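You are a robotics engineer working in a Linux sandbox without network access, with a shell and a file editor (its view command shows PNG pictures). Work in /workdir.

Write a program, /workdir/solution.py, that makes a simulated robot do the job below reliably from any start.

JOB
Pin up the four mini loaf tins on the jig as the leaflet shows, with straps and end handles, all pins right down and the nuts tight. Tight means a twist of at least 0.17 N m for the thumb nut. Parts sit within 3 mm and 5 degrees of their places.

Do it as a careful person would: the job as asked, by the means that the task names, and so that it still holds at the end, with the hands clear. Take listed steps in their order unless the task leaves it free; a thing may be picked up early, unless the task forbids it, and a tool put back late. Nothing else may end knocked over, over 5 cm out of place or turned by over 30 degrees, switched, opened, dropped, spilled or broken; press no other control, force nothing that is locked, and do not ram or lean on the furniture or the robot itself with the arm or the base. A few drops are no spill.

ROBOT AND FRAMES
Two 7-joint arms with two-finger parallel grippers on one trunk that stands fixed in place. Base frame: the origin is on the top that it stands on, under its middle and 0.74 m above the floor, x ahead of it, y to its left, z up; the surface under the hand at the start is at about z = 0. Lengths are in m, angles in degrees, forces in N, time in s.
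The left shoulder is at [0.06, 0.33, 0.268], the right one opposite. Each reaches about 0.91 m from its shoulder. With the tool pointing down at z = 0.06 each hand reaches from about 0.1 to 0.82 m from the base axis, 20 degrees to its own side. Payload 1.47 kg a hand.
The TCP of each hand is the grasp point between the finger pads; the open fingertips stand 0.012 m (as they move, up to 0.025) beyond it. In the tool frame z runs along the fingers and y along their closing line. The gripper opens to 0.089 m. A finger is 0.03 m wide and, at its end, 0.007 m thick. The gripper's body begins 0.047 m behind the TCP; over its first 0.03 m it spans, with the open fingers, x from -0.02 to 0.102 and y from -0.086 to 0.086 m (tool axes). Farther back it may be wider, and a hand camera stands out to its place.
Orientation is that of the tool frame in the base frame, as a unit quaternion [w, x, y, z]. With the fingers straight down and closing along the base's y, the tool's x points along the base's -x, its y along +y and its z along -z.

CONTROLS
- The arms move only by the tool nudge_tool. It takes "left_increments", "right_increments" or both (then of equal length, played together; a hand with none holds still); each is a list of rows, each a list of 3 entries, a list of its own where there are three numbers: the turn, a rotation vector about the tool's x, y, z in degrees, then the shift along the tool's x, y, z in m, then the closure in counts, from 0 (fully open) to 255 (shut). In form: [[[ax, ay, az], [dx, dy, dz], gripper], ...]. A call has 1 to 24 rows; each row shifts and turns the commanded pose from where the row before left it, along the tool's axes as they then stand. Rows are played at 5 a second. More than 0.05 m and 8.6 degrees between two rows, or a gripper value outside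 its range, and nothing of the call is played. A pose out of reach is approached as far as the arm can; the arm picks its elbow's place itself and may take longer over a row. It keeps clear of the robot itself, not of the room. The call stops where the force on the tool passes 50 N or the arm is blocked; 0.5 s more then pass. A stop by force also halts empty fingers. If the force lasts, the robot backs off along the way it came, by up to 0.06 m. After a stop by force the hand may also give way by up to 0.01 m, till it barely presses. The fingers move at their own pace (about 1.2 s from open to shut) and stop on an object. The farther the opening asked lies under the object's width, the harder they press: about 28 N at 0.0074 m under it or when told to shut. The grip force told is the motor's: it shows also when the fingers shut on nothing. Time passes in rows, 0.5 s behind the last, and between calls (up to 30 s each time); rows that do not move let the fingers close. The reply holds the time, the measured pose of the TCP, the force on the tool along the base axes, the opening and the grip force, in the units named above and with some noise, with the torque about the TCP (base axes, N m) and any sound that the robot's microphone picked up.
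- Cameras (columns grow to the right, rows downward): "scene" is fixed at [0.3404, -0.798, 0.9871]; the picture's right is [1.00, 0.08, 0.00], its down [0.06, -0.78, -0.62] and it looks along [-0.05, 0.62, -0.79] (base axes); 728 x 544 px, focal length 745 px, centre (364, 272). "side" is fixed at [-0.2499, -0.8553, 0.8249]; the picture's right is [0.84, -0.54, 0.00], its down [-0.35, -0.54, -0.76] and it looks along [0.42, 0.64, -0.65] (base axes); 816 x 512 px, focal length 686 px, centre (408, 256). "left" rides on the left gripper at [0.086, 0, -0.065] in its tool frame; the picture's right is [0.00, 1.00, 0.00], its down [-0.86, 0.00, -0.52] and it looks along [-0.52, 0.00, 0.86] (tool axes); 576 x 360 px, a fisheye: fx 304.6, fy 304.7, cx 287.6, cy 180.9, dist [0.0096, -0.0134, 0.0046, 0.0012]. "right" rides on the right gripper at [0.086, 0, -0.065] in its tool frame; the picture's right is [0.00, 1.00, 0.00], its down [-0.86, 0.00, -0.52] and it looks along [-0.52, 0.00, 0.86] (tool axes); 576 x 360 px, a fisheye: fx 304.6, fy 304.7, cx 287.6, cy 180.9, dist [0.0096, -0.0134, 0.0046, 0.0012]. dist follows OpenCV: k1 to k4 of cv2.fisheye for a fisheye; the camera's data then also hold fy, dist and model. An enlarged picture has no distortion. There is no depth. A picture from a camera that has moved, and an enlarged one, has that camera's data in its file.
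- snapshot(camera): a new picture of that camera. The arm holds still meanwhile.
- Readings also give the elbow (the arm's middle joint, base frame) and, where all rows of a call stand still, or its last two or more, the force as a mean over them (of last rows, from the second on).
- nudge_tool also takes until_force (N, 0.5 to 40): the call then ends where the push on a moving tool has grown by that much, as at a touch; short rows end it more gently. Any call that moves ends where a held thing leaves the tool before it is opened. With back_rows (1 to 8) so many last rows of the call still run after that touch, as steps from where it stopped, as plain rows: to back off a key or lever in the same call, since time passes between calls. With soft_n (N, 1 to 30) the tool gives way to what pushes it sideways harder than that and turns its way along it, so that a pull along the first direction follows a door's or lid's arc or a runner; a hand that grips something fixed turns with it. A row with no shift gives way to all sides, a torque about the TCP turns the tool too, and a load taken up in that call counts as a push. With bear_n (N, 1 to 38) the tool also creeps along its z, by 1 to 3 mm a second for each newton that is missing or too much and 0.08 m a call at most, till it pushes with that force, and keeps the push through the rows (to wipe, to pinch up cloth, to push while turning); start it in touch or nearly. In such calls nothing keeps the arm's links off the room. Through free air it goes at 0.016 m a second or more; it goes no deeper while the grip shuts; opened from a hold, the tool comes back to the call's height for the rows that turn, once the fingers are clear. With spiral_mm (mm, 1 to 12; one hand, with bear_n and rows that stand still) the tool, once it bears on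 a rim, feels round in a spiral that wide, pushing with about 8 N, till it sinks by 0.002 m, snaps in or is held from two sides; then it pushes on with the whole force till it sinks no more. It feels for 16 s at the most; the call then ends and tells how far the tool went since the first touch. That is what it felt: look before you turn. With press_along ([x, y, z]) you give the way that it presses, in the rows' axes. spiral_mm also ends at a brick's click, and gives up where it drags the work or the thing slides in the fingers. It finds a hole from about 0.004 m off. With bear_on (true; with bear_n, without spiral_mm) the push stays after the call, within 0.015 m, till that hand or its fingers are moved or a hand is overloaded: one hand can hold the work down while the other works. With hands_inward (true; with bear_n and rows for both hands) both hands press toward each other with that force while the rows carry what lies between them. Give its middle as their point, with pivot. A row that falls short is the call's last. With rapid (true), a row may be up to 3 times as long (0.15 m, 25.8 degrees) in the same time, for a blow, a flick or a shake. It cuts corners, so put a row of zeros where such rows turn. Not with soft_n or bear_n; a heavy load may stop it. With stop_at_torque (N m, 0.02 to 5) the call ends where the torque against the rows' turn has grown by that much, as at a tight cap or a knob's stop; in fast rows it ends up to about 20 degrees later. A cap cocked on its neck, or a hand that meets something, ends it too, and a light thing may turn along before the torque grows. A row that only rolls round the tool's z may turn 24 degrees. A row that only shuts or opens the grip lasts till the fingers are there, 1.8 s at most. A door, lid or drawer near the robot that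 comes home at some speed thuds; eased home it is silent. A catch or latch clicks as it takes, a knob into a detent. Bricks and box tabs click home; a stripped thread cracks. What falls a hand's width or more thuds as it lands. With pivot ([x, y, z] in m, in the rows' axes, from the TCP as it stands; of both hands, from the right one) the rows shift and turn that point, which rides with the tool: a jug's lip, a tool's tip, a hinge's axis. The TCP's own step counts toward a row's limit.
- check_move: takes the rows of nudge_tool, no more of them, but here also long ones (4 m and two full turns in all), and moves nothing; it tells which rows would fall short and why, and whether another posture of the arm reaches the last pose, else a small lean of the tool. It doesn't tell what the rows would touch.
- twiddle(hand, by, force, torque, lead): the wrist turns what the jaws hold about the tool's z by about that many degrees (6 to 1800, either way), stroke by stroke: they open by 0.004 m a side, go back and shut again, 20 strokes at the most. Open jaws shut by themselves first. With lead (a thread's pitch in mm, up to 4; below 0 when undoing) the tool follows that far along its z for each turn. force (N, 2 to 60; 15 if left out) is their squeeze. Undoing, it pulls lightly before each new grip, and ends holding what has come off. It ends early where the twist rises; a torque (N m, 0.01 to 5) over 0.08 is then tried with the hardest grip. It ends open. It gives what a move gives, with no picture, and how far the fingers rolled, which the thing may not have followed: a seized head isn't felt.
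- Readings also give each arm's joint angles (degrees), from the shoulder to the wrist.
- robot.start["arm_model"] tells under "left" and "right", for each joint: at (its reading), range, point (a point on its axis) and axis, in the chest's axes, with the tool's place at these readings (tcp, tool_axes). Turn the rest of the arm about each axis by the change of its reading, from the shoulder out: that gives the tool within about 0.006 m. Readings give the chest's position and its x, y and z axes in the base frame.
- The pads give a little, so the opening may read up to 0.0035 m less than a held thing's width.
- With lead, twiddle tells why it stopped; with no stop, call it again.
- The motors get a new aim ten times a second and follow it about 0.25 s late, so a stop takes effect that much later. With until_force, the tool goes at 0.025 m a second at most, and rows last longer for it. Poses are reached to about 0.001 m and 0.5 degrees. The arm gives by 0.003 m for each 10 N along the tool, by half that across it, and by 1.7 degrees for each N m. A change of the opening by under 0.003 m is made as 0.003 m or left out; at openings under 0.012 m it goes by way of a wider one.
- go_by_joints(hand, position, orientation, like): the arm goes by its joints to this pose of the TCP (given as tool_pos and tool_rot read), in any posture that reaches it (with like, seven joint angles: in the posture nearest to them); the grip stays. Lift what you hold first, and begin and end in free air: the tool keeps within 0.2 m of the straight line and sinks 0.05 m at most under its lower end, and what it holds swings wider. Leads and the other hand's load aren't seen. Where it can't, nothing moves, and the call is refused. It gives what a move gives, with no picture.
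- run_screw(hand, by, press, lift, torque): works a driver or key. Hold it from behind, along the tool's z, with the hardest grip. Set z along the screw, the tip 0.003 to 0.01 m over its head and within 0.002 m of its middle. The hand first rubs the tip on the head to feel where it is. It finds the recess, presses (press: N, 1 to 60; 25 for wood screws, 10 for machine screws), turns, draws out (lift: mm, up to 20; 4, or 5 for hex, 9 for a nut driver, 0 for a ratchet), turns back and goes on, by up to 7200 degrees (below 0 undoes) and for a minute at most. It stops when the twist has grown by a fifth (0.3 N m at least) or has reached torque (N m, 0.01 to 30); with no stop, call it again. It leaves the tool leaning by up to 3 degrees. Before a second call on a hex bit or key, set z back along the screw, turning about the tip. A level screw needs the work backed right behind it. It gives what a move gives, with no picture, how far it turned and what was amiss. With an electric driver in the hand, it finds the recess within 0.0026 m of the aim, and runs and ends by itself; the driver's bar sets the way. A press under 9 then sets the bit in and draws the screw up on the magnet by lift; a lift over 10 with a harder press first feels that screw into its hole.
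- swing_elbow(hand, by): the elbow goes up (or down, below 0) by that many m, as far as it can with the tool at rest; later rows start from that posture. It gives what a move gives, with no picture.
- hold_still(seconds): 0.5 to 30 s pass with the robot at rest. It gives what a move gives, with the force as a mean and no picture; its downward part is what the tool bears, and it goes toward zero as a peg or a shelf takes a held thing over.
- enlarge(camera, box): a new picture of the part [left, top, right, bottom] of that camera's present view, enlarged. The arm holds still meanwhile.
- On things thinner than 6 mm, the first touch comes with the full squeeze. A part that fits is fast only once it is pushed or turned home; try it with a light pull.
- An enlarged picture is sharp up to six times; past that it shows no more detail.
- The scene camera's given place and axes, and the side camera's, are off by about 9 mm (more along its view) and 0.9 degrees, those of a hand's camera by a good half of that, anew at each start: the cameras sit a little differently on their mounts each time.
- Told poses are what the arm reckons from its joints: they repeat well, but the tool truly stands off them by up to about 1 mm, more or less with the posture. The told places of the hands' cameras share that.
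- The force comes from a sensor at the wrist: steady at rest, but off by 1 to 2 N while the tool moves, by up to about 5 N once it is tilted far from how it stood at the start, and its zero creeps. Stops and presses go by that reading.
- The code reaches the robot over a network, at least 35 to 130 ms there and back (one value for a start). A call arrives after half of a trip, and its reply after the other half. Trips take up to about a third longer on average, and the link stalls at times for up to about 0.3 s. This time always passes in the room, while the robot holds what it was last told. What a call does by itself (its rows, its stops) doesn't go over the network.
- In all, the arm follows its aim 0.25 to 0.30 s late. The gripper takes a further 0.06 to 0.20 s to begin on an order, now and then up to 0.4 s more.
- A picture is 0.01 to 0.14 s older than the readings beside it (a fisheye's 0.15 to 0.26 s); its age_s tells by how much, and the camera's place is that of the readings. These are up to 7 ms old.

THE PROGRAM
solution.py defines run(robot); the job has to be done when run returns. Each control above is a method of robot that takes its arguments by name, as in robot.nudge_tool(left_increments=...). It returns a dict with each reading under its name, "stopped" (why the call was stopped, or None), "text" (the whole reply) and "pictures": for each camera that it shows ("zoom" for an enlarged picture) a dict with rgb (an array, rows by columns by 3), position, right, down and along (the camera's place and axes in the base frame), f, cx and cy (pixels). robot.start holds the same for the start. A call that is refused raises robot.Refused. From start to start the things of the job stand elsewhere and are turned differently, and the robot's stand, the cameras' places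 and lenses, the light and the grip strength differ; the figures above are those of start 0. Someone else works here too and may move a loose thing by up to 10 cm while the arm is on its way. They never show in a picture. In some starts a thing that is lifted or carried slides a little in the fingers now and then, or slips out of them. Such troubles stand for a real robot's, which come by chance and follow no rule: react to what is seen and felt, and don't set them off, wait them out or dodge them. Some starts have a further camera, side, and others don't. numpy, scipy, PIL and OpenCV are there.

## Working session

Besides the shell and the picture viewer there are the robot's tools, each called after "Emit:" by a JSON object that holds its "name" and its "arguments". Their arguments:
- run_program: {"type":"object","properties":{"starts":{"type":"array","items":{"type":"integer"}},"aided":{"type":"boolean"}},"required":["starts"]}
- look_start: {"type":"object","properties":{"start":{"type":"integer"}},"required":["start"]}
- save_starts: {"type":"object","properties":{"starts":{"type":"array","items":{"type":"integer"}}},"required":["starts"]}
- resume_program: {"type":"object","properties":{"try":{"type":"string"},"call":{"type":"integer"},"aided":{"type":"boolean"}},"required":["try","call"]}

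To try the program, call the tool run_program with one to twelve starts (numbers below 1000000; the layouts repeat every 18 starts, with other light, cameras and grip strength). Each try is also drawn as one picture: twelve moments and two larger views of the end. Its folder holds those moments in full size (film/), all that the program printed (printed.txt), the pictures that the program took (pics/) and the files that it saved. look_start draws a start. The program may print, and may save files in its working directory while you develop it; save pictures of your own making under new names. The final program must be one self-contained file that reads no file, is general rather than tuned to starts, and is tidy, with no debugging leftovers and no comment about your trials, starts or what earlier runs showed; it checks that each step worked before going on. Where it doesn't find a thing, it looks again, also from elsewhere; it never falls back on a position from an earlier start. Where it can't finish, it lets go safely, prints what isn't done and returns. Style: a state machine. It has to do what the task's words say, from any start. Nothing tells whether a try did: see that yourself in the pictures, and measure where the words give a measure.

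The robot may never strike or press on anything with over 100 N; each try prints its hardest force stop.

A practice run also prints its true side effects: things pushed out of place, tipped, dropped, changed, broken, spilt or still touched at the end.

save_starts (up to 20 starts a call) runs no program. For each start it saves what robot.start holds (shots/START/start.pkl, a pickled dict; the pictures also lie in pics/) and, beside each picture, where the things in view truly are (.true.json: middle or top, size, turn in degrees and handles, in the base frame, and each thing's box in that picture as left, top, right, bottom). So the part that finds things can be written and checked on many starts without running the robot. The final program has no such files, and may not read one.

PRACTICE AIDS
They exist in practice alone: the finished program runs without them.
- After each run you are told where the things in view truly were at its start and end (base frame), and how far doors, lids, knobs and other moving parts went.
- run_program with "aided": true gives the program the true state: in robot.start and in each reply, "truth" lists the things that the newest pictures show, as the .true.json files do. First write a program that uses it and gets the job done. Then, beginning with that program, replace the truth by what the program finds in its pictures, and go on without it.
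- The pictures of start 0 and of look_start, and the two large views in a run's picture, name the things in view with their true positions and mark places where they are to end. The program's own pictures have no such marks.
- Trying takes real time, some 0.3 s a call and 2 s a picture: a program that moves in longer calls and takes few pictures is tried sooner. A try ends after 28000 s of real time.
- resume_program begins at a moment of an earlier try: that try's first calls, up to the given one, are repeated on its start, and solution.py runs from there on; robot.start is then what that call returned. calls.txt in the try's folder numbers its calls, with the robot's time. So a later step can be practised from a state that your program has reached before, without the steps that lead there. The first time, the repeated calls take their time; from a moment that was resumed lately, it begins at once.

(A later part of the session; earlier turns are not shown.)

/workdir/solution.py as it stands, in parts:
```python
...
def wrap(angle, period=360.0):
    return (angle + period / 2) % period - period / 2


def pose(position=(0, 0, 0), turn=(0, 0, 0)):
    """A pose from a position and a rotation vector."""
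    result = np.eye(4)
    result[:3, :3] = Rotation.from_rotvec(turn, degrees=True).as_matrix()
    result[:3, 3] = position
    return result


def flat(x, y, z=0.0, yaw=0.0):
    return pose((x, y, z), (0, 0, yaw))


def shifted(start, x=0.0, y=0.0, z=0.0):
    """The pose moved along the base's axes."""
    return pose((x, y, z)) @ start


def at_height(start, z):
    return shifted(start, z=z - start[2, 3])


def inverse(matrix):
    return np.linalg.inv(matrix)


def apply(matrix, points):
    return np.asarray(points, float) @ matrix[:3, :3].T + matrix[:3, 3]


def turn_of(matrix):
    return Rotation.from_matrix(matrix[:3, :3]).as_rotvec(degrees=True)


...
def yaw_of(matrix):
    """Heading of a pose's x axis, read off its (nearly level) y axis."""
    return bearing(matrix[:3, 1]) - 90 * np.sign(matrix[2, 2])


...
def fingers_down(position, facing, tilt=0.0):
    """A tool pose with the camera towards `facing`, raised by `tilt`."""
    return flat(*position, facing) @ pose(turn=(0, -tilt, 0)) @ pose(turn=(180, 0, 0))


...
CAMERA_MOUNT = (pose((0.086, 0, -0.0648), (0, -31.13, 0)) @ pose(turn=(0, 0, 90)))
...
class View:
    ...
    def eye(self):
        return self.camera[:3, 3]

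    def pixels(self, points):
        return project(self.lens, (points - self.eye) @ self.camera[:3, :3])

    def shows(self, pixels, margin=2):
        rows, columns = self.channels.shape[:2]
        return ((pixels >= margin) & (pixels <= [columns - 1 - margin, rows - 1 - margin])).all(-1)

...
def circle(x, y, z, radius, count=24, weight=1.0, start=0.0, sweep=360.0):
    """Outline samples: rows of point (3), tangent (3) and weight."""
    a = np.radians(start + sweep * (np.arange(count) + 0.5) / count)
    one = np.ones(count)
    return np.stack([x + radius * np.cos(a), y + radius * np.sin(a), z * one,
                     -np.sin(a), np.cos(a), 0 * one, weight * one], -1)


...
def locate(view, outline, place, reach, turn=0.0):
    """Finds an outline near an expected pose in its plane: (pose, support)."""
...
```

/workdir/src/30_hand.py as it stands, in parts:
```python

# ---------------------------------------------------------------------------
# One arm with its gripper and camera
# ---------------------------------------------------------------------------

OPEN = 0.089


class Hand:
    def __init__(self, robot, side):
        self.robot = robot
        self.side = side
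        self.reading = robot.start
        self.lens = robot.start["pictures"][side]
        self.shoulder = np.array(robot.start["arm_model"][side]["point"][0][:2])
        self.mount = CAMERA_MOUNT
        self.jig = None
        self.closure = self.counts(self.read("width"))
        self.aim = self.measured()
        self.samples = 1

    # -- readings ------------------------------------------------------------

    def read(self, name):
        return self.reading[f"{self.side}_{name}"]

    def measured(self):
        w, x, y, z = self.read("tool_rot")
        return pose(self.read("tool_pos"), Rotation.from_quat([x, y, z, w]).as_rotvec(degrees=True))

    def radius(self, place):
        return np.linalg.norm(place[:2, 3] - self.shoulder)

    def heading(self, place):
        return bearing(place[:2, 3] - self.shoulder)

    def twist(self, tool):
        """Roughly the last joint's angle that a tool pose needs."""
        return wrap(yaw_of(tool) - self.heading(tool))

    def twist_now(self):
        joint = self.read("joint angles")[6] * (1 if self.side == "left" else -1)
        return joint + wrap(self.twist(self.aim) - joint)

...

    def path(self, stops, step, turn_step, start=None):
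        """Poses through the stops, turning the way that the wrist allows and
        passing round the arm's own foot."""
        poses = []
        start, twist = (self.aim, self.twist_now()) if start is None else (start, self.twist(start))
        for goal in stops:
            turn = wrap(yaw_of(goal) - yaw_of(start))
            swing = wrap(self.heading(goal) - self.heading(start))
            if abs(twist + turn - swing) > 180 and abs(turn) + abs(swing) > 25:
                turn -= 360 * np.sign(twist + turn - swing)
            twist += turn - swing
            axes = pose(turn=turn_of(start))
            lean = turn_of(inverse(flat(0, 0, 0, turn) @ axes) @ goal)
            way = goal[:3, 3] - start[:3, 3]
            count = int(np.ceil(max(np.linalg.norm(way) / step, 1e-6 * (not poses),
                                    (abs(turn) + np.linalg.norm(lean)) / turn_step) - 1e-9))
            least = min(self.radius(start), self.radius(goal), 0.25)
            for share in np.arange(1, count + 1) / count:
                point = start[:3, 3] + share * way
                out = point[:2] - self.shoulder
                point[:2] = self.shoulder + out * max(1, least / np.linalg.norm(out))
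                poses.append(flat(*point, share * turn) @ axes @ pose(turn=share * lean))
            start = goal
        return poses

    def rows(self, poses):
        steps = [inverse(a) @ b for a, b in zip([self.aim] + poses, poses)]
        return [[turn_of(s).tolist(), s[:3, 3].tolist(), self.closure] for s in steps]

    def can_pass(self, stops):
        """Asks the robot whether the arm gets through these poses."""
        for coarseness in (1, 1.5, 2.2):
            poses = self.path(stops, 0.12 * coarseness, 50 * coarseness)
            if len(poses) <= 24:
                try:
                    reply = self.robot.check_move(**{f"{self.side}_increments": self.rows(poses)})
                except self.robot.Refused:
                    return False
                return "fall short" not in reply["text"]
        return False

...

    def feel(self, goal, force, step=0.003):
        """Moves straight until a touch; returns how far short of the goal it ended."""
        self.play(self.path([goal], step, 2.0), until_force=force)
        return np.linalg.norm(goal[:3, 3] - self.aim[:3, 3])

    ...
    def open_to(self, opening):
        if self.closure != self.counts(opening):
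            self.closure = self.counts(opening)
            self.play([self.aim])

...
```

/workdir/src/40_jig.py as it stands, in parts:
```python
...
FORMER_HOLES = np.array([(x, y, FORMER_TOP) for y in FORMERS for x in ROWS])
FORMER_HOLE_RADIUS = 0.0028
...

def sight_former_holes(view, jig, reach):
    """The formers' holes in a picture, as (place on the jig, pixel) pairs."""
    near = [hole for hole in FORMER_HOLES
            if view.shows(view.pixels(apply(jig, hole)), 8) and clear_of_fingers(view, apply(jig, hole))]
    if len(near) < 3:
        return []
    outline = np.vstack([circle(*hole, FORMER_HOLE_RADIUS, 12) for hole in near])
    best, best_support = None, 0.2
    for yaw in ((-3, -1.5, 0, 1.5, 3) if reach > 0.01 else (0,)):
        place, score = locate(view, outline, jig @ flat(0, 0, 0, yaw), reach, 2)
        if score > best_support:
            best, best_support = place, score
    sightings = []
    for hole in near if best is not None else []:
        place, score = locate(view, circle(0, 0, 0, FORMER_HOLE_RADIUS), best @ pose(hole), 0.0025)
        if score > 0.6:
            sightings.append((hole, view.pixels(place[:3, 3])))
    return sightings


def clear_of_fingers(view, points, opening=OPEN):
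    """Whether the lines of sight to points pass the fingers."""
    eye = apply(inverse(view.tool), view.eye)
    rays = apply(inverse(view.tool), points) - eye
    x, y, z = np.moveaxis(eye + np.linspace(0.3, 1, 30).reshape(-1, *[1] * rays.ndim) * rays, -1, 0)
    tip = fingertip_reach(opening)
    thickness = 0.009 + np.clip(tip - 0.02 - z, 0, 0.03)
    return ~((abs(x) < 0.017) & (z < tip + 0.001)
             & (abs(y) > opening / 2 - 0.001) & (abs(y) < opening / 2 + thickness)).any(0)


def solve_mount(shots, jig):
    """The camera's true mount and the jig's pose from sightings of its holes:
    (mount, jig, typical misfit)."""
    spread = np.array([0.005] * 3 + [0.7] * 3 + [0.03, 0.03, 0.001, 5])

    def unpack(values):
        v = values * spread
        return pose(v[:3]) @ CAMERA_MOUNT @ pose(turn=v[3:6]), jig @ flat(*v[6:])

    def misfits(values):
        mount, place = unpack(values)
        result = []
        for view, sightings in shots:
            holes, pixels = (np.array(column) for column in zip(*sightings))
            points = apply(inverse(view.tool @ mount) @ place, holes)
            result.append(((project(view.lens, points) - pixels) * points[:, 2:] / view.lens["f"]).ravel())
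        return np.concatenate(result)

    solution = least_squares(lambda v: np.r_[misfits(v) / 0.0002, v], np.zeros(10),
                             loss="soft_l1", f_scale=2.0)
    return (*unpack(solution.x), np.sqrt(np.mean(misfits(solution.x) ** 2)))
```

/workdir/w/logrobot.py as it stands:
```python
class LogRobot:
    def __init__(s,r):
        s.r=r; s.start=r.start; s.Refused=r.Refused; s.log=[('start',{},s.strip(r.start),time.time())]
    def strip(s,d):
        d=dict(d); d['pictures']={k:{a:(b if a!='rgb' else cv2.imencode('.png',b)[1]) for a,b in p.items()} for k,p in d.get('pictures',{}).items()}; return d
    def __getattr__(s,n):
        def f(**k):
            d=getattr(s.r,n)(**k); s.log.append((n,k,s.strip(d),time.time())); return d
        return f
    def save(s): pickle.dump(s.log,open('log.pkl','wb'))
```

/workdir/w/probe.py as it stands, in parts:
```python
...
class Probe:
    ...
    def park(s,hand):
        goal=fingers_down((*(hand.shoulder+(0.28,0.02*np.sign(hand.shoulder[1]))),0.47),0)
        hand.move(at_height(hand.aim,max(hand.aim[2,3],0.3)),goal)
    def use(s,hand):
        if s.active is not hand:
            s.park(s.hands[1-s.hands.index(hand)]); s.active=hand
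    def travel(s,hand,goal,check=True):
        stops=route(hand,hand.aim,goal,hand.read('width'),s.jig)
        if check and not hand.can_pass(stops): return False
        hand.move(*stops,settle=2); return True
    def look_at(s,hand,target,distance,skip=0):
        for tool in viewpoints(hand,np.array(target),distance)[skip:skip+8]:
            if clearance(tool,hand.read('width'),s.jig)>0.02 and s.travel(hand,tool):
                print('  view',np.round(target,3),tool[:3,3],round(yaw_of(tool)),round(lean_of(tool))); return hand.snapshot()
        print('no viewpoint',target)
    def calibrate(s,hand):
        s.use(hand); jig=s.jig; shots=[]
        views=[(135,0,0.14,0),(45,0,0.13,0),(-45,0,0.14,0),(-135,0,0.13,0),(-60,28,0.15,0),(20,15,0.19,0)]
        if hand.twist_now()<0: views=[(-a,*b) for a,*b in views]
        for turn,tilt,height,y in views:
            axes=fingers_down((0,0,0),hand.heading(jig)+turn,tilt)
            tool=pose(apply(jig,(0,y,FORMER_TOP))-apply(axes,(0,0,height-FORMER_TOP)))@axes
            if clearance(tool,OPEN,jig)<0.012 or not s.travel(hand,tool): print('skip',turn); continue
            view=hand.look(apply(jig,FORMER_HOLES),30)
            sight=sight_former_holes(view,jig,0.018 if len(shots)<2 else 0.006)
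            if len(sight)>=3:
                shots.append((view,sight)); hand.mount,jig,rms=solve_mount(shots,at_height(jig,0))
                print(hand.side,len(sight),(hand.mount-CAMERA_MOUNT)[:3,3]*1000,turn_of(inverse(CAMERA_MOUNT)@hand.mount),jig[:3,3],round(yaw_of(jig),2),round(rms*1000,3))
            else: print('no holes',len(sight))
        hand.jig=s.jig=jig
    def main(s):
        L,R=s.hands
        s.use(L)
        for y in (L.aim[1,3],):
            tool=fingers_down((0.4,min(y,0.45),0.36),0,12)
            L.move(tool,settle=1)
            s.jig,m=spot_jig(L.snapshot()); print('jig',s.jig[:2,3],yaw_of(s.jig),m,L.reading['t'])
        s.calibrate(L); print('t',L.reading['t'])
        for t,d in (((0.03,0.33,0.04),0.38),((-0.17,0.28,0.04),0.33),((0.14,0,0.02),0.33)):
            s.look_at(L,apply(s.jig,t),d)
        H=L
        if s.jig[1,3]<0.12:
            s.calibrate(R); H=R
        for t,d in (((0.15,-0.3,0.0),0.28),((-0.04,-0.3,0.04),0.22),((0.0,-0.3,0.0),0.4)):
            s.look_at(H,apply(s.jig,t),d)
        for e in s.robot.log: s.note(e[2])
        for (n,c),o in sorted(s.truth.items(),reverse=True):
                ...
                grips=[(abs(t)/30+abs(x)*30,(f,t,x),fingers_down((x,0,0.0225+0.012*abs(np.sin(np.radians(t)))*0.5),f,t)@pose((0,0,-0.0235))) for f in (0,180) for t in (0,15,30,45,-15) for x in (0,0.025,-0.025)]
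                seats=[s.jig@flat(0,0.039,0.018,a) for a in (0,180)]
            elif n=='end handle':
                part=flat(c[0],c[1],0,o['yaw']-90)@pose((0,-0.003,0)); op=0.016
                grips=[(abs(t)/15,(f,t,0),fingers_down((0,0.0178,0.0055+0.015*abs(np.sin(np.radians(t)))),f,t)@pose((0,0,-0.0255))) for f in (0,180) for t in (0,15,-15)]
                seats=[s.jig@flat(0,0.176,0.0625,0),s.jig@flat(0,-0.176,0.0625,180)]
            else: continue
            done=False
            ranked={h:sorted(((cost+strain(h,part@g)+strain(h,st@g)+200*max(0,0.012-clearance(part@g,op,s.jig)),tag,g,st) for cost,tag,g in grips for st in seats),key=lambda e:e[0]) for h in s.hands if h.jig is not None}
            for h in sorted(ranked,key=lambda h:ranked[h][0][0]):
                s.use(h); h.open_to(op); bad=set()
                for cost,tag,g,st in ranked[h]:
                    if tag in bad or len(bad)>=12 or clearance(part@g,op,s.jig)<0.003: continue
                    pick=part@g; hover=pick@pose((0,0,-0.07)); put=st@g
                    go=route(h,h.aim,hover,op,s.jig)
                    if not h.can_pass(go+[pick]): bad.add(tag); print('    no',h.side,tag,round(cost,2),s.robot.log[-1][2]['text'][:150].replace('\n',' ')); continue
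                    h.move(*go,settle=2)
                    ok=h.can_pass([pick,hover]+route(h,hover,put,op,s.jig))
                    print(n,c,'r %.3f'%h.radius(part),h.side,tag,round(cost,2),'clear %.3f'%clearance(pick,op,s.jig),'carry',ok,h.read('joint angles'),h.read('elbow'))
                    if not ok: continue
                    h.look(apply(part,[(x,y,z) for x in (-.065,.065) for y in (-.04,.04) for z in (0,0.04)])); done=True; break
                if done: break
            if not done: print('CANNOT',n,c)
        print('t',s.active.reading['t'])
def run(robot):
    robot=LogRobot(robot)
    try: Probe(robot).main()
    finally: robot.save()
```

View /workdir/w/a.png

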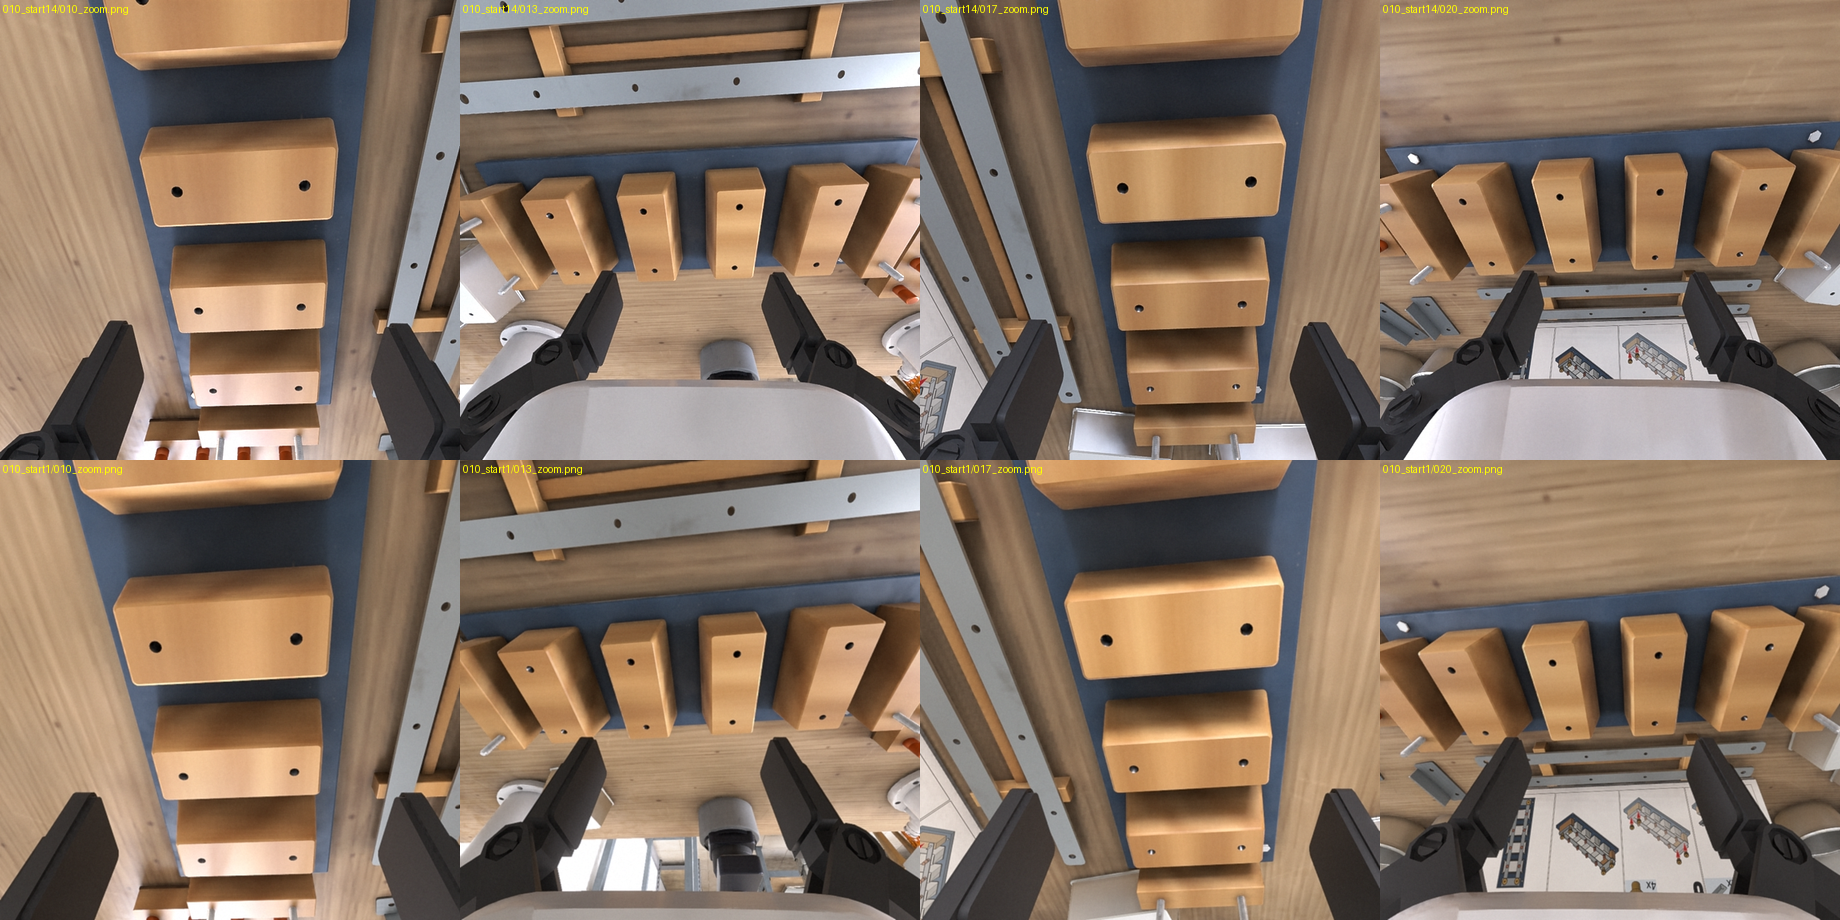

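```bash
cd /workdir; cat > src/25_arm.py <<'E'


# ---------------------------------------------------------------------------
# Where an arm's links go
# ---------------------------------------------------------------------------


class Arm:
    def __init__(self, start, side):
        model = start["arm_model"][side]
        chest = np.array(start["chest position"])
        self.zero = np.array(model["at"])
        self.limits = np.array(model["range"])
        self.points = np.array(model["point"]) + chest
        self.axes = np.array(model["axis"])
        self.tool = pose(model["tcp"] + chest)
        self.tool[:3, :3] = np.transpose(model["tool_axes"])

    def forward(self, angles):
        """A point on each joint's axis, the axes, and the tool's pose."""
        turns = Rotation.from_rotvec(self.axes * (angles - self.zero)[:, None], degrees=True)
        chain, points, axes = np.eye(4), [], []
        for turn, point, axis in zip(turns.as_matrix(), self.points, self.axes):
            points.append(apply(chain, point))
            axes.append(chain[:3, :3] @ axis)
            link = np.eye(4)
            link[:3, :3], link[:3, 3] = turn, point - turn @ point
            chain = chain @ link
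        return np.array(points), np.array(axes), chain @ self.tool

    def follow(self, angles, tools):
        """The postures along tool poses; the arm moves its joints as little as it can."""
        angles, postures = np.array(angles), []
        for goal in tools:
            for _ in range(2):
                points, axes, tool = self.forward(angles)
                slopes = np.vstack([np.cross(axes, tool[:3, 3] - points).T, axes.T])
                error = np.r_[goal[:3, 3] - tool[:3, 3], np.radians(turn_of(goal @ inverse(tool)))]
                angles = angles + np.degrees(
                    slopes.T @ np.linalg.solve(slopes @ slopes.T + 1e-4 * np.eye(6), error))
            postures.append(angles)
        return np.array(postures)

    def balls(self, angles):
        """Balls (x, y, z, radius) round the elbow and the forearm's two ends."""
        points, axes, _ = self.forward(angles)
        middle = (points[3] + points[5]) / 2
        return np.array([(*point + side * 0.1 * axis, 0.052) for side in (-1, 1)
                         for point, axis in ((points[3], axes[3]), (middle, axes[3]), (points[5], axes[5]))])
E
python - <<'E'
p='/workdir/src/30_hand.py'; s=open(p).read()
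s=s.replace('''        self.shoulder = np.array(robot.start["arm_model"][side]["point"][0][:2])
''','''        self.arm = Arm(robot.start, side)
        self.shoulder = self.arm.points[0, :2]
''')
a=s.index('    def path('); b=s.index('    def rows(')
s=s[:a]+'''    def path(self, stops, step, turn_step, start=None):
        """Poses through the stops, in steps of at most these sizes."""
        poses = []
        start, twist = (self.aim, self.twist_now()) if start is None else (start, self.twist(start))
        for goal in stops:
            turn = wrap(yaw_of(goal) - yaw_of(start))
            swing = wrap(self.heading(goal) - self.heading(start))
            if abs(twist + turn - swing) > 180 and abs(turn) + abs(swing) > 25:
                turn -= 360 * np.sign(twist + turn - swing)
            twist += turn - swing
            poses += self.leg(start, goal, turn, step, turn_step)
            start = goal
        return poses or [start]

    def leg(self, start, goal, turn, step, turn_step):
        """The wrist goes straight, but round the arm's own foot."""
        axes = pose(turn=turn_of(start))
        lean = turn_of(inverse(flat(0, 0, 0, turn) @ axes) @ goal)
        first, last = (apply(end, WRIST)[:2] - self.shoulder for end in (start, goal))
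        least = min(np.linalg.norm(first), np.linalg.norm(last), 0.27)

        def between(share):
            tool = flat(0, 0, 0, share * turn) @ axes @ pose(turn=share * lean)
            wrist = first + share * (last - first)
            wrist *= max(1, least / np.linalg.norm(wrist))
            return shifted(tool, *(self.shoulder + wrist - apply(tool, WRIST)[:2]),
                           start[2, 3] + share * (goal[2, 3] - start[2, 3]))

        track = np.array([between(share)[:3, 3] for share in np.linspace(0, 1, 9)])
        length = 8 * np.linalg.norm(np.diff(track, axis=0), axis=1).max()
        count = int(np.ceil(max(length / step, (abs(turn) + np.linalg.norm(lean)) / turn_step) - 1e-6))
        return [between((k + 1) / count) for k in range(count)]

'''+s[b:]
s=s.replace('OPEN = 0.089\n','OPEN = 0.089\nWRIST = (0, 0, -0.25)\n')
s=s.replace('def can_pass(self, stops):','def reaches(self, stops):')
s=s.replace('''    def feel(self''','''    def raise_elbow(self):
        """Brings the elbow back over the line from the shoulder to the wrist."""
        points = self.arm.forward(np.array(self.read("joint angles")))[0]
        line_of_arm = points[5, :2] - self.shoulder
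        across = np.array([-line_of_arm[1], line_of_arm[0]]) / np.linalg.norm(line_of_arm)
        if abs((points[3, :2] - self.shoulder) @ across) > 0.04:
            try:
                self.reading = self.robot.swing_elbow(hand=self.side, by=0.2)
            except self.robot.Refused:
                pass

    def feel(self''')
open(p,'w').write(s)

p='/workdir/src/40_jig.py'; s=open(p).read()
a=s.index('def sight_former_holes'); b=s.index('def clear_of_fingers')
s=s[:a]+'''def sight_former_holes(view, jig, reach):
    """The formers' holes in a picture, as (place on the jig, pixel) pairs."""
    sightings = []
    for hole in FORMER_HOLES:
        point = apply(jig, hole)
        if view.shows(view.pixels(point), 8) and clear_of_fingers(view, point):
            place, score = locate(view, circle(0, 0, 0, FORMER_HOLE_RADIUS), pose(point), reach)
            if score > 0.7:
                sightings.append((hole, view.pixels(place[:3, 3])))
    return sightings


'''+s[b:]
s=s.replace("[0.005] * 3 + [0.7] * 3","[0.006] * 3 + [0.8] * 3")
open(p,'w').write(s)

p='/workdir/src/45_room.py'
open(p,'w').write('''

# ---------------------------------------------------------------------------
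# Keeping clear of the room
# ---------------------------------------------------------------------------


def clearance(balls, jig):
    """Least distance between balls (x, y, z, radius) and the jig, the bench,
    the leaflet behind the straps, the bowls beside it and the two walls."""
    x, y, z = apply(inverse(jig), balls[:, :3]).T
    distances = [np.max([abs(x) - 0.055, abs(y) - 0.195, z - 0.08], 0),
                 z,
                 np.max([0.865 * (0.195 + 0.58 * z - x), abs(y) - 0.215, z - 0.265], 0),
                 np.max([0.26 - x, z - 0.06], 0),
                 0.385 - x,
                 0.55 - y]
    return (np.min(distances, 0) - balls[:, 3]).min()


def hand_balls(tool, opening):
    """Balls round the camera, the gripper's body and the wrist."""
    side = 0.025 + opening / 2
    balls = np.array([(0.086, 0, -0.065, 0.024), (0.05, 0, -0.1, 0.025), (-0.04, 0, -0.125, 0.036),
                      (0, side, -0.064, 0.018), (0, -side, -0.064, 0.018),
                      (0, 0, -0.11, 0.05), (0, 0, -0.2, 0.055), (0, 0, -0.3, 0.07)])
    return np.c_[apply(tool, balls[:, :3]), balls[:, 3]]


def passable(hand, stops, opening, jig):
    """Whether hand and arm get through the stops without touching the room."""
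    tools = hand.path(stops, 0.06, 15)
    postures = hand.arm.follow(hand.read("joint angles"), tools)
    for track, margin in (([hand_balls(tool, opening) for tool in tools], 0.003),
                          ([hand.arm.balls(angles) for angles in postures], 0.012)):
        room = [clearance(balls, jig) for balls in track]
        if min(room) < min(margin, room[0] - 0.002):
            return False
    return hand.reaches(stops)


def strain(hand, tool):
    """A cost that grows as a pose nears the limits of the arm."""
    radius = hand.radius(tool @ pose(WRIST))
    return (25 * max(0.25 - radius, 0) + 25 * max(radius - 0.62, 0)
            + (hand.twist(tool) / 180) ** 4)


def route(hand, start, goal, opening, jig):
    """Stops from one pose to another, as low as the things on the bench allow."""
    for height in (0.16, 0.21, 0.28):
        ends = [at_height(end, max(end[2, 3], height)) for end in (start, goal)]
        way = hand.path(ends[1:], 0.04, 15, ends[0])
        if clearance(np.vstack([hand_balls(tool, opening) for tool in way]), jig) > 0.008:
            break
    return [*ends, goal]


def viewpoints(hand, target, distance):
    """Tool poses whose camera looks at a target, the handiest first."""
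    found = []
    for turn in range(-135, 136, 45):
        for tilt in (0, 15):
            axes = fingers_down((0, 0, 0), hand.heading(flat(*target)) + turn, tilt)
            tool = pose(target - apply(axes @ CAMERA_MOUNT, (0, -0.1 * distance, distance))) @ axes
            cramped = 10 * max(0.33 - hand.radius(tool @ pose(WRIST)), 0)
            found.append((strain(hand, tool) + cramped + abs(turn) / 400 - tilt / 100, tool))
    return [tool for _, tool in sorted(found, key=lambda entry: entry[0])]
''')

p='/workdir/w/probe.py'; s=open(p).read()
s=s.replace("goal=fingers_down((*(hand.shoulder+(0.28,0.02*np.sign(hand.shoulder[1]))),0.47),0)","goal=fingers_down((*(hand.shoulder+(0.32,-0.03*np.sign(hand.shoulder[1]))),0.52),0)\n        hand.raise_elbow()")
s=s.replace("        stops=route(hand,hand.aim,goal,hand.read('width'),s.jig)\n        if check and not hand.can_pass(stops)","        stops=route(hand,hand.aim,goal,hand.read('width'),s.jig)\n        if check and not passable(hand,stops,hand.read('width'),s.jig)")
s=s.replace("if clearance(tool,hand.read('width'),s.jig)>0.02 and s.travel(hand,tool):","if clearance(hand_balls(tool,hand.read('width')),s.jig)>0.02 and s.travel(hand,tool):")
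s=s.replace("views=[(135,0,0.14,0),(45,0,0.13,0),(-45,0,0.14,0),(-135,0,0.13,0),(-60,28,0.15,0),(20,15,0.19,0)]","views=[(130,0,0.14,0),(45,0,0.13,0.08),(-45,0,0.14,-0.08),(-130,0,0.13,0),(-90,25,0.16,0.06),(-30,0,0.19,-0.05)]")
s=s.replace("views=[(-a,*b) for a,*b in views]","views=[(-a,*b) for a,*b in views]")
s=s.replace("if clearance(tool,OPEN,jig)<0.012 or not","if not").replace("0.018 if len(shots)<2 else 0.006","0.024 if len(shots)<2 else 0.008")
s=s.replace("clearance(part@g,op,s.jig)","clearance(hand_balls(part@g,op),s.jig)").replace("clearance(pick,op,s.jig)","clearance(hand_balls(pick,op),s.jig)")
s=s.replace("h.can_pass(go+[pick])","passable(h,go+[pick],op,s.jig)").replace("h.can_pass([pick,hover]+route(h,hover,put,op,s.jig))","passable(h,[pick,hover]+route(h,hover,put,op,s.jig),op,s.jig)")
s=s.replace("s.use(h); h.open_to(op);","s.use(h); h.open_to(op); h.raise_elbow();")
s=s.replace("s.robot.log[-1][2]['text'][:150].replace('\\n',' '))","s.robot.log[-1][2]['text'][:130].replace('\\n',' ') if len(s.robot.log)>n0 else 'room')")
s=s.replace("                    go=route(","                    n0=len(s.robot.log); go=route(")
s=s.replace("(((0.03,0.33,0.04),0.38),((-0.17,0.28,0.04),0.33),((0.14,0,0.02),0.33))","(((0.0,0.3,0.04),0.38),((-0.17,0.25,0.04),0.33),((0.14,0,0.02),0.33))")
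s=s.replace("    try: Probe(robot).main()\n    finally: robot.save()","    import sys,traceback\n    sys.stdout=open('out.txt','w')\n    try: Probe(robot).main()\n    except Exception: traceback.print_exc(file=sys.stdout)\n    finally: robot.save(); sys.stdout.close(); sys.stdout=sys.__stdout__")
open(p,'w').write(s)
E
cat src/[1-4]*.py w/logrobot.py w/probe.py > solution.py; python -c "import solution"
```

```text
(no output)
```

Emit:
{"name": "run_program", "arguments": {"starts": [1,2,5,11,14,0], "aided": true}}

```text
start 1: the program ran to its end; ended at 122 s after 101 calls; force stops 0; side effects: none; picture: runs/011_start1/film.png
truly, at the start (base frame, m): mini loaf tin middle [0.094, 0.236, 0.021], turned 98.0 degrees; mini loaf tin middle [0.25, 0.453, 0.021], turned 32.0 degrees; mini loaf tin middle [0.381, 0.308, 0.021], turned -80.0 degrees; mini loaf tin middle [0.459, 0.402, 0.021], turned -82.0 degrees; flat strap middle [0.418, 0.05, 0.015], turned -90.0 degrees; flat strap middle [0.466, 0.05, 0.015], turned -90.0 degrees; tack pin middle [0.195, -0.205, 0.025], turned -90.0 degrees; tack pin middle [0.195, -0.25, 0.025], turned -90.0 degrees; tack pin middle [0.238, -0.205, 0.025], turned -90.0 degrees; tack pin middle [0.238, -0.25, 0.025], turned -90.0 degrees; tack pin middle [0.281, -0.205, 0.025], turned -90.0 degrees; tack pin middle [0.281, -0.25, 0.025], turned -90.0 degrees; tack pin middle [0.324, -0.205, 0.025], turned -90.0 degrees; tack pin middle [0.324, -0.25, 0.025], turned -90.0 degrees; end handle middle [0.478, -0.229, 0.009], turned -82.0 degrees; end handle middle [0.415, -0.327, 0.009], turned -101.0 degrees
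truly, at the end (base frame, m): mini loaf tin middle [0.094, 0.236, 0.021], turned 98.0 degrees; mini loaf tin middle [0.25, 0.453, 0.021], turned 32.0 degrees; mini loaf tin middle [0.381, 0.308, 0.021], turned -80.0 degrees; mini loaf tin middle [0.459, 0.402, 0.021], turned -82.0 degrees; flat strap middle [0.418, 0.05, 0.015], turned -90.0 degrees; flat strap middle [0.466, 0.05, 0.015], turned -90.0 degrees; tack pin middle [0.195, -0.205, 0.025], turned -90.0 degrees; tack pin middle [0.195, -0.25, 0.025], turned -90.0 degrees; tack pin middle [0.238, -0.205, 0.025], turned -90.0 degrees; tack pin middle [0.238, -0.25, 0.025], turned -90.0 degrees; tack pin middle [0.281, -0.205, 0.025], turned -90.0 degrees; tack pin middle [0.281, -0.25, 0.025], turned -90.0 degrees; tack pin middle [0.324, -0.205, 0.025], turned -90.0 degrees; tack pin middle [0.324, -0.25, 0.025], turned -90.0 degrees; end handle middle [0.478, -0.229, 0.009], turned -82.0 degrees; end handle middle [0.415, -0.327, 0.009], turned -101.0 degrees

start 2: the program ran to its end; ended at 131 s after 109 calls; force stops 0; side effects: none; picture: runs/011_start2/film.png
truly, at the start (base frame, m): mini loaf tin middle [0.138, 0.209, 0.021], turned 155.0 degrees; mini loaf tin middle [0.24, 0.46, 0.021], turned 104.0 degrees; mini loaf tin middle [0.403, 0.305, 0.021], turned -114.0 degrees; mini loaf tin middle [0.414, 0.451, 0.021], turned -95.0 degrees; flat strap middle [0.418, 0.05, 0.015], turned -90.0 degrees; flat strap middle [0.466, 0.05, 0.015], turned -90.0 degrees; tack pin middle [0.195, -0.205, 0.025], turned -90.0 degrees; tack pin middle [0.195, -0.25, 0.025], turned -90.0 degrees; tack pin middle [0.238, -0.205, 0.025], turned -90.0 degrees; tack pin middle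 [0.238, -0.25, 0.025], turned -90.0 degrees; tack pin middle [0.281, -0.205, 0.025], turned -90.0 degrees; tack pin middle [0.281, -0.25, 0.025], turned -90.0 degrees; tack pin middle [0.324, -0.205, 0.025], turned -90.0 degrees; tack pin middle [0.324, -0.25, 0.025], turned -90.0 degrees; end handle middle [0.43, -0.183, 0.009], turned -105.0 degrees; end handle middle [0.487, -0.288, 0.009], turned -102.0 degrees
truly, at the end (base frame, m): mini loaf tin middle [0.138, 0.209, 0.021], turned 155.0 degrees; mini loaf tin middle [0.24, 0.46, 0.021], turned 104.0 degrees; mini loaf tin middle [0.403, 0.305, 0.021], turned -114.0 degrees; mini loaf tin middle [0.414, 0.451, 0.021], turned -95.0 degrees; flat strap middle [0.418, 0.05, 0.015], turned -90.0 degrees; flat strap middle [0.466, 0.05, 0.015], turned -90.0 degrees; tack pin middle [0.195, -0.205, 0.025], turned -90.0 degrees; tack pin middle [0.195, -0.25, 0.025], turned -90.0 degrees; tack pin middle [0.238, -0.205, 0.025], turned -90.0 degrees; tack pin middle [0.238, -0.25, 0.025], turned -90.0 degrees; tack pin middle [0.281, -0.205, 0.025], turned -90.0 degrees; tack pin middle [0.281, -0.25, 0.025], turned -90.0 degrees; tack pin middle [0.324, -0.205, 0.025], turned -90.0 degrees; tack pin middle [0.324, -0.25, 0.025], turned -90.0 degrees; end handle middle [0.43, -0.183, 0.009], turned -105.0 degrees; end handle middle [0.487, -0.288, 0.009], turned -102.0 degrees

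start 5: the program ran to its end; ended at 130 s after 99 calls; force stops 0; side effects: none; picture: runs/011_start5/film.png
truly, at the start (base frame, m): mini loaf tin middle [0.185, 0.274, 0.021], turned 122.0 degrees; mini loaf tin middle [0.248, 0.408, 0.021], turned -111.0 degrees; mini loaf tin middle [0.337, 0.303, 0.021], turned -86.0 degrees; mini loaf tin middle [0.458, 0.476, 0.021], turned 62.0 degrees; flat strap middle [0.418, 0.05, 0.015], turned -90.0 degrees; flat strap middle [0.466, 0.05, 0.015], turned -90.0 degrees; tack pin middle [0.195, -0.205, 0.025], turned -90.0 degrees; tack pin middle [0.195, -0.25, 0.025], turned -90.0 degrees; tack pin middle [0.238, -0.205, 0.025], turned -90.0 degrees; tack pin middle [0.238, -0.25, 0.025], turned -90.0 degrees; tack pin middle [0.281, -0.205, 0.025], turned -90.0 degrees; tack pin middle [0.281, -0.25, 0.025], turned -90.0 degrees; tack pin middle [0.324, -0.205, 0.025], turned -90.0 degrees; tack pin middle [0.324, -0.25, 0.025], turned -90.0 degrees; end handle middle [0.478, -0.179, 0.009], turned -82.0 degrees; end handle middle [0.454, -0.315, 0.009], turned -106.0 degrees
truly, at the end (base frame, m): mini loaf tin middle [0.185, 0.274, 0.021], turned 122.0 degrees; mini loaf tin middle [0.248, 0.408, 0.021], turned -111.0 degrees; mini loaf tin middle [0.337, 0.303, 0.021], turned -86.0 degrees; mini loaf tin middle [0.458, 0.476, 0.021], turned 62.0 degrees; flat strap middle [0.418, 0.05, 0.015], turned -90.0 degrees; flat strap middle [0.466, 0.05, 0.015], turned -90.0 degrees; tack pin middle [0.195, -0.205, 0.025], turned -90.0 degrees; tack pin middle [0.195, -0.25, 0.025], turned -90.0 degrees; tack pin middle [0.238, -0.205, 0.025], turned -90.0 degrees; tack pin middle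 [0.238, -0.25, 0.025], turned -90.0 degrees; tack pin middle [0.281, -0.205, 0.025], turned -90.0 degrees; tack pin middle [0.281, -0.25, 0.025], turned -90.0 degrees; tack pin middle [0.324, -0.205, 0.025], turned -90.0 degrees; tack pin middle [0.324, -0.25, 0.025], turned -90.0 degrees; end handle middle [0.478, -0.179, 0.009], turned -82.0 degrees; end handle middle [0.454, -0.315, 0.009], turned -106.0 degrees

start 11: the program ran to its end; ended at 131 s after 109 calls; force stops 0; side effects: none; picture: runs/011_start11/film.png
truly, at the start (base frame, m): mini loaf tin middle [0.098, 0.213, 0.021], turned 77.0 degrees; mini loaf tin middle [0.223, 0.396, 0.021], turned -107.0 degrees; mini loaf tin middle [0.458, 0.328, 0.021], turned -111.0 degrees; mini loaf tin middle [0.425, 0.484, 0.021], turned -141.0 degrees; flat strap middle [0.416, 0.053, 0.015], turned -91.0 degrees; flat strap middle [0.466, 0.05, 0.015], turned -90.0 degrees; tack pin middle [0.195, -0.205, 0.025], turned -90.0 degrees; tack pin middle [0.195, -0.25, 0.025], turned -90.0 degrees; tack pin middle [0.238, -0.205, 0.025], turned -90.0 degrees; tack pin middle [0.238, -0.25, 0.025], turned -90.0 degrees; tack pin middle [0.281, -0.205, 0.025], turned -90.0 degrees; tack pin middle [0.281, -0.25, 0.025], turned -90.0 degrees; tack pin middle [0.324, -0.205, 0.025], turned -90.0 degrees; tack pin middle [0.324, -0.25, 0.025], turned -90.0 degrees; end handle middle [0.432, -0.227, 0.009], turned -80.0 degrees; end handle middle [0.436, -0.327, 0.009], turned -65.0 degrees
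truly, at the end (base frame, m): mini loaf tin middle [0.098, 0.213, 0.021], turned 77.0 degrees; mini loaf tin middle [0.223, 0.396, 0.021], turned -107.0 degrees; mini loaf tin middle [0.458, 0.328, 0.021], turned -111.0 degrees; mini loaf tin middle [0.425, 0.484, 0.021], turned -141.0 degrees; flat strap middle [0.416, 0.053, 0.015], turned -91.0 degrees; flat strap middle [0.466, 0.05, 0.015], turned -90.0 degrees; tack pin middle [0.195, -0.205, 0.025], turned -90.0 degrees; tack pin middle [0.195, -0.25, 0.025], turned -90.0 degrees; tack pin middle [0.238, -0.205, 0.025], turned -90.0 degrees; tack pin middle [0.238, -0.25, 0.025], turned -90.0 degrees; tack pin middle [0.281, -0.205, 0.025], turned -90.0 degrees; tack pin middle [0.281, -0.25, 0.025], turned -90.0 degrees; tack pin middle [0.324, -0.205, 0.025], turned -90.0 degrees; tack pin middle [0.324, -0.25, 0.025], turned -90.0 degrees; end handle middle [0.432, -0.227, 0.009], turned -80.0 degrees; end handle middle [0.436, -0.327, 0.009], turned -65.0 degrees

start 14: the program ran to its end; ended at 119 s after 90 calls; force stops 0; side effects: none; picture: runs/011_start14/film.png
truly, at the start (base frame, m): mini loaf tin middle [0.225, 0.338, 0.021], turned -91.0 degrees; mini loaf tin middle [0.188, 0.432, 0.021], turned 116.0 degrees; mini loaf tin middle [0.377, 0.31, 0.021], turned -102.0 degrees; mini loaf tin middle [0.32, 0.481, 0.021], turned -171.0 degrees; flat strap middle [0.418, 0.05, 0.015], turned -90.0 degrees; flat strap middle [0.466, 0.05, 0.015], turned -90.0 degrees; tack pin middle [0.195, -0.205, 0.025], turned -90.0 degrees; tack pin middle [0.195, -0.25, 0.025], turned -90.0 degrees; tack pin middle [0.238, -0.205, 0.025], turned -90.0 degrees; tack pin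 middle [0.238, -0.25, 0.025], turned -90.0 degrees; tack pin middle [0.281, -0.205, 0.025], turned -90.0 degrees; tack pin middle [0.281, -0.25, 0.025], turned -90.0 degrees; tack pin middle [0.324, -0.205, 0.025], turned -90.0 degrees; tack pin middle [0.324, -0.25, 0.025], turned -90.0 degrees; end handle middle [0.483, -0.243, 0.009], turned -89.0 degrees; end handle middle [0.495, -0.312, 0.009], turned -74.0 degrees
truly, at the end (base frame, m): mini loaf tin middle [0.225, 0.338, 0.021], turned -91.0 degrees; mini loaf tin middle [0.188, 0.432, 0.021], turned 116.0 degrees; mini loaf tin middle [0.377, 0.31, 0.021], turned -102.0 degrees; mini loaf tin middle [0.32, 0.481, 0.021], turned -171.0 degrees; flat strap middle [0.418, 0.05, 0.015], turned -90.0 degrees; flat strap middle [0.466, 0.05, 0.015], turned -90.0 degrees; tack pin middle [0.195, -0.205, 0.025], turned -90.0 degrees; tack pin middle [0.195, -0.25, 0.025], turned -90.0 degrees; tack pin middle [0.238, -0.205, 0.025], turned -90.0 degrees; tack pin middle [0.238, -0.25, 0.025], turned -90.0 degrees; tack pin middle [0.281, -0.205, 0.025], turned -90.0 degrees; tack pin middle [0.281, -0.25, 0.025], turned -90.0 degrees; tack pin middle [0.324, -0.205, 0.025], turned -90.0 degrees; tack pin middle [0.324, -0.25, 0.025], turned -90.0 degrees; end handle middle [0.483, -0.243, 0.009], turned -89.0 degrees; end handle middle [0.495, -0.312, 0.009], turned -74.0 degrees

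start 0: the program ran to its end; ended at 42 s after 27 calls; force stops 0; side effects: none; picture: runs/011_start0/film.png
truly, at the start (base frame, m): mini loaf tin middle [0.055, 0.139, 0.021], turned -73.0 degrees; mini loaf tin middle [0.237, 0.362, 0.021], turned 168.0 degrees; mini loaf tin middle [0.317, 0.203, 0.021], turned -100.0 degrees; mini loaf tin middle [0.407, 0.342, 0.021], turned 24.0 degrees; flat strap middle [0.418, -0.05, 0.015], turned -90.0 degrees; flat strap middle [0.466, -0.05, 0.015], turned -90.0 degrees; tack pin middle [0.195, -0.305, 0.025], turned -90.0 degrees; tack pin middle [0.195, -0.35, 0.025], turned -90.0 degrees; tack pin middle [0.238, -0.305, 0.025], turned -90.0 degrees; tack pin middle [0.238, -0.35, 0.025], turned -90.0 degrees; tack pin middle [0.281, -0.305, 0.025], turned -90.0 degrees; tack pin middle [0.281, -0.35, 0.025], turned -90.0 degrees; tack pin middle [0.324, -0.305, 0.025], turned -90.0 degrees; tack pin middle [0.324, -0.35, 0.025], turned -90.0 degrees; end handle middle [0.418, -0.294, 0.009], turned -114.0 degrees; end handle middle [0.493, -0.36, 0.009], turned -90.0 degrees
truly, at the end (base frame, m): mini loaf tin middle [0.055, 0.139, 0.021], turned -73.0 degrees; mini loaf tin middle [0.237, 0.362, 0.021], turned 168.0 degrees; mini loaf tin middle [0.317, 0.203, 0.021], turned -100.0 degrees; mini loaf tin middle [0.407, 0.342, 0.021], turned 24.0 degrees; flat strap middle [0.418, -0.05, 0.015], turned -90.0 degrees; flat strap middle [0.466, -0.05, 0.015], turned -90.0 degrees; tack pin middle [0.195, -0.305, 0.025], turned -90.0 degrees; tack pin middle [0.195, -0.35, 0.025], turned -90.0 degrees; tack pin middle [0.238, -0.305, 0.025], turned -90.0 degrees; tack pin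 middle [0.238, -0.35, 0.025], turned -90.0 degrees; tack pin middle [0.281, -0.305, 0.025], turned -90.0 degrees; tack pin middle [0.281, -0.35, 0.025], turned -90.0 degrees; tack pin middle [0.324, -0.305, 0.025], turned -90.0 degrees; tack pin middle [0.324, -0.35, 0.025], turned -90.0 degrees; end handle middle [0.418, -0.294, 0.009], turned -114.0 degrees; end handle middle [0.493, -0.36, 0.009], turned -90.0 degrees
```

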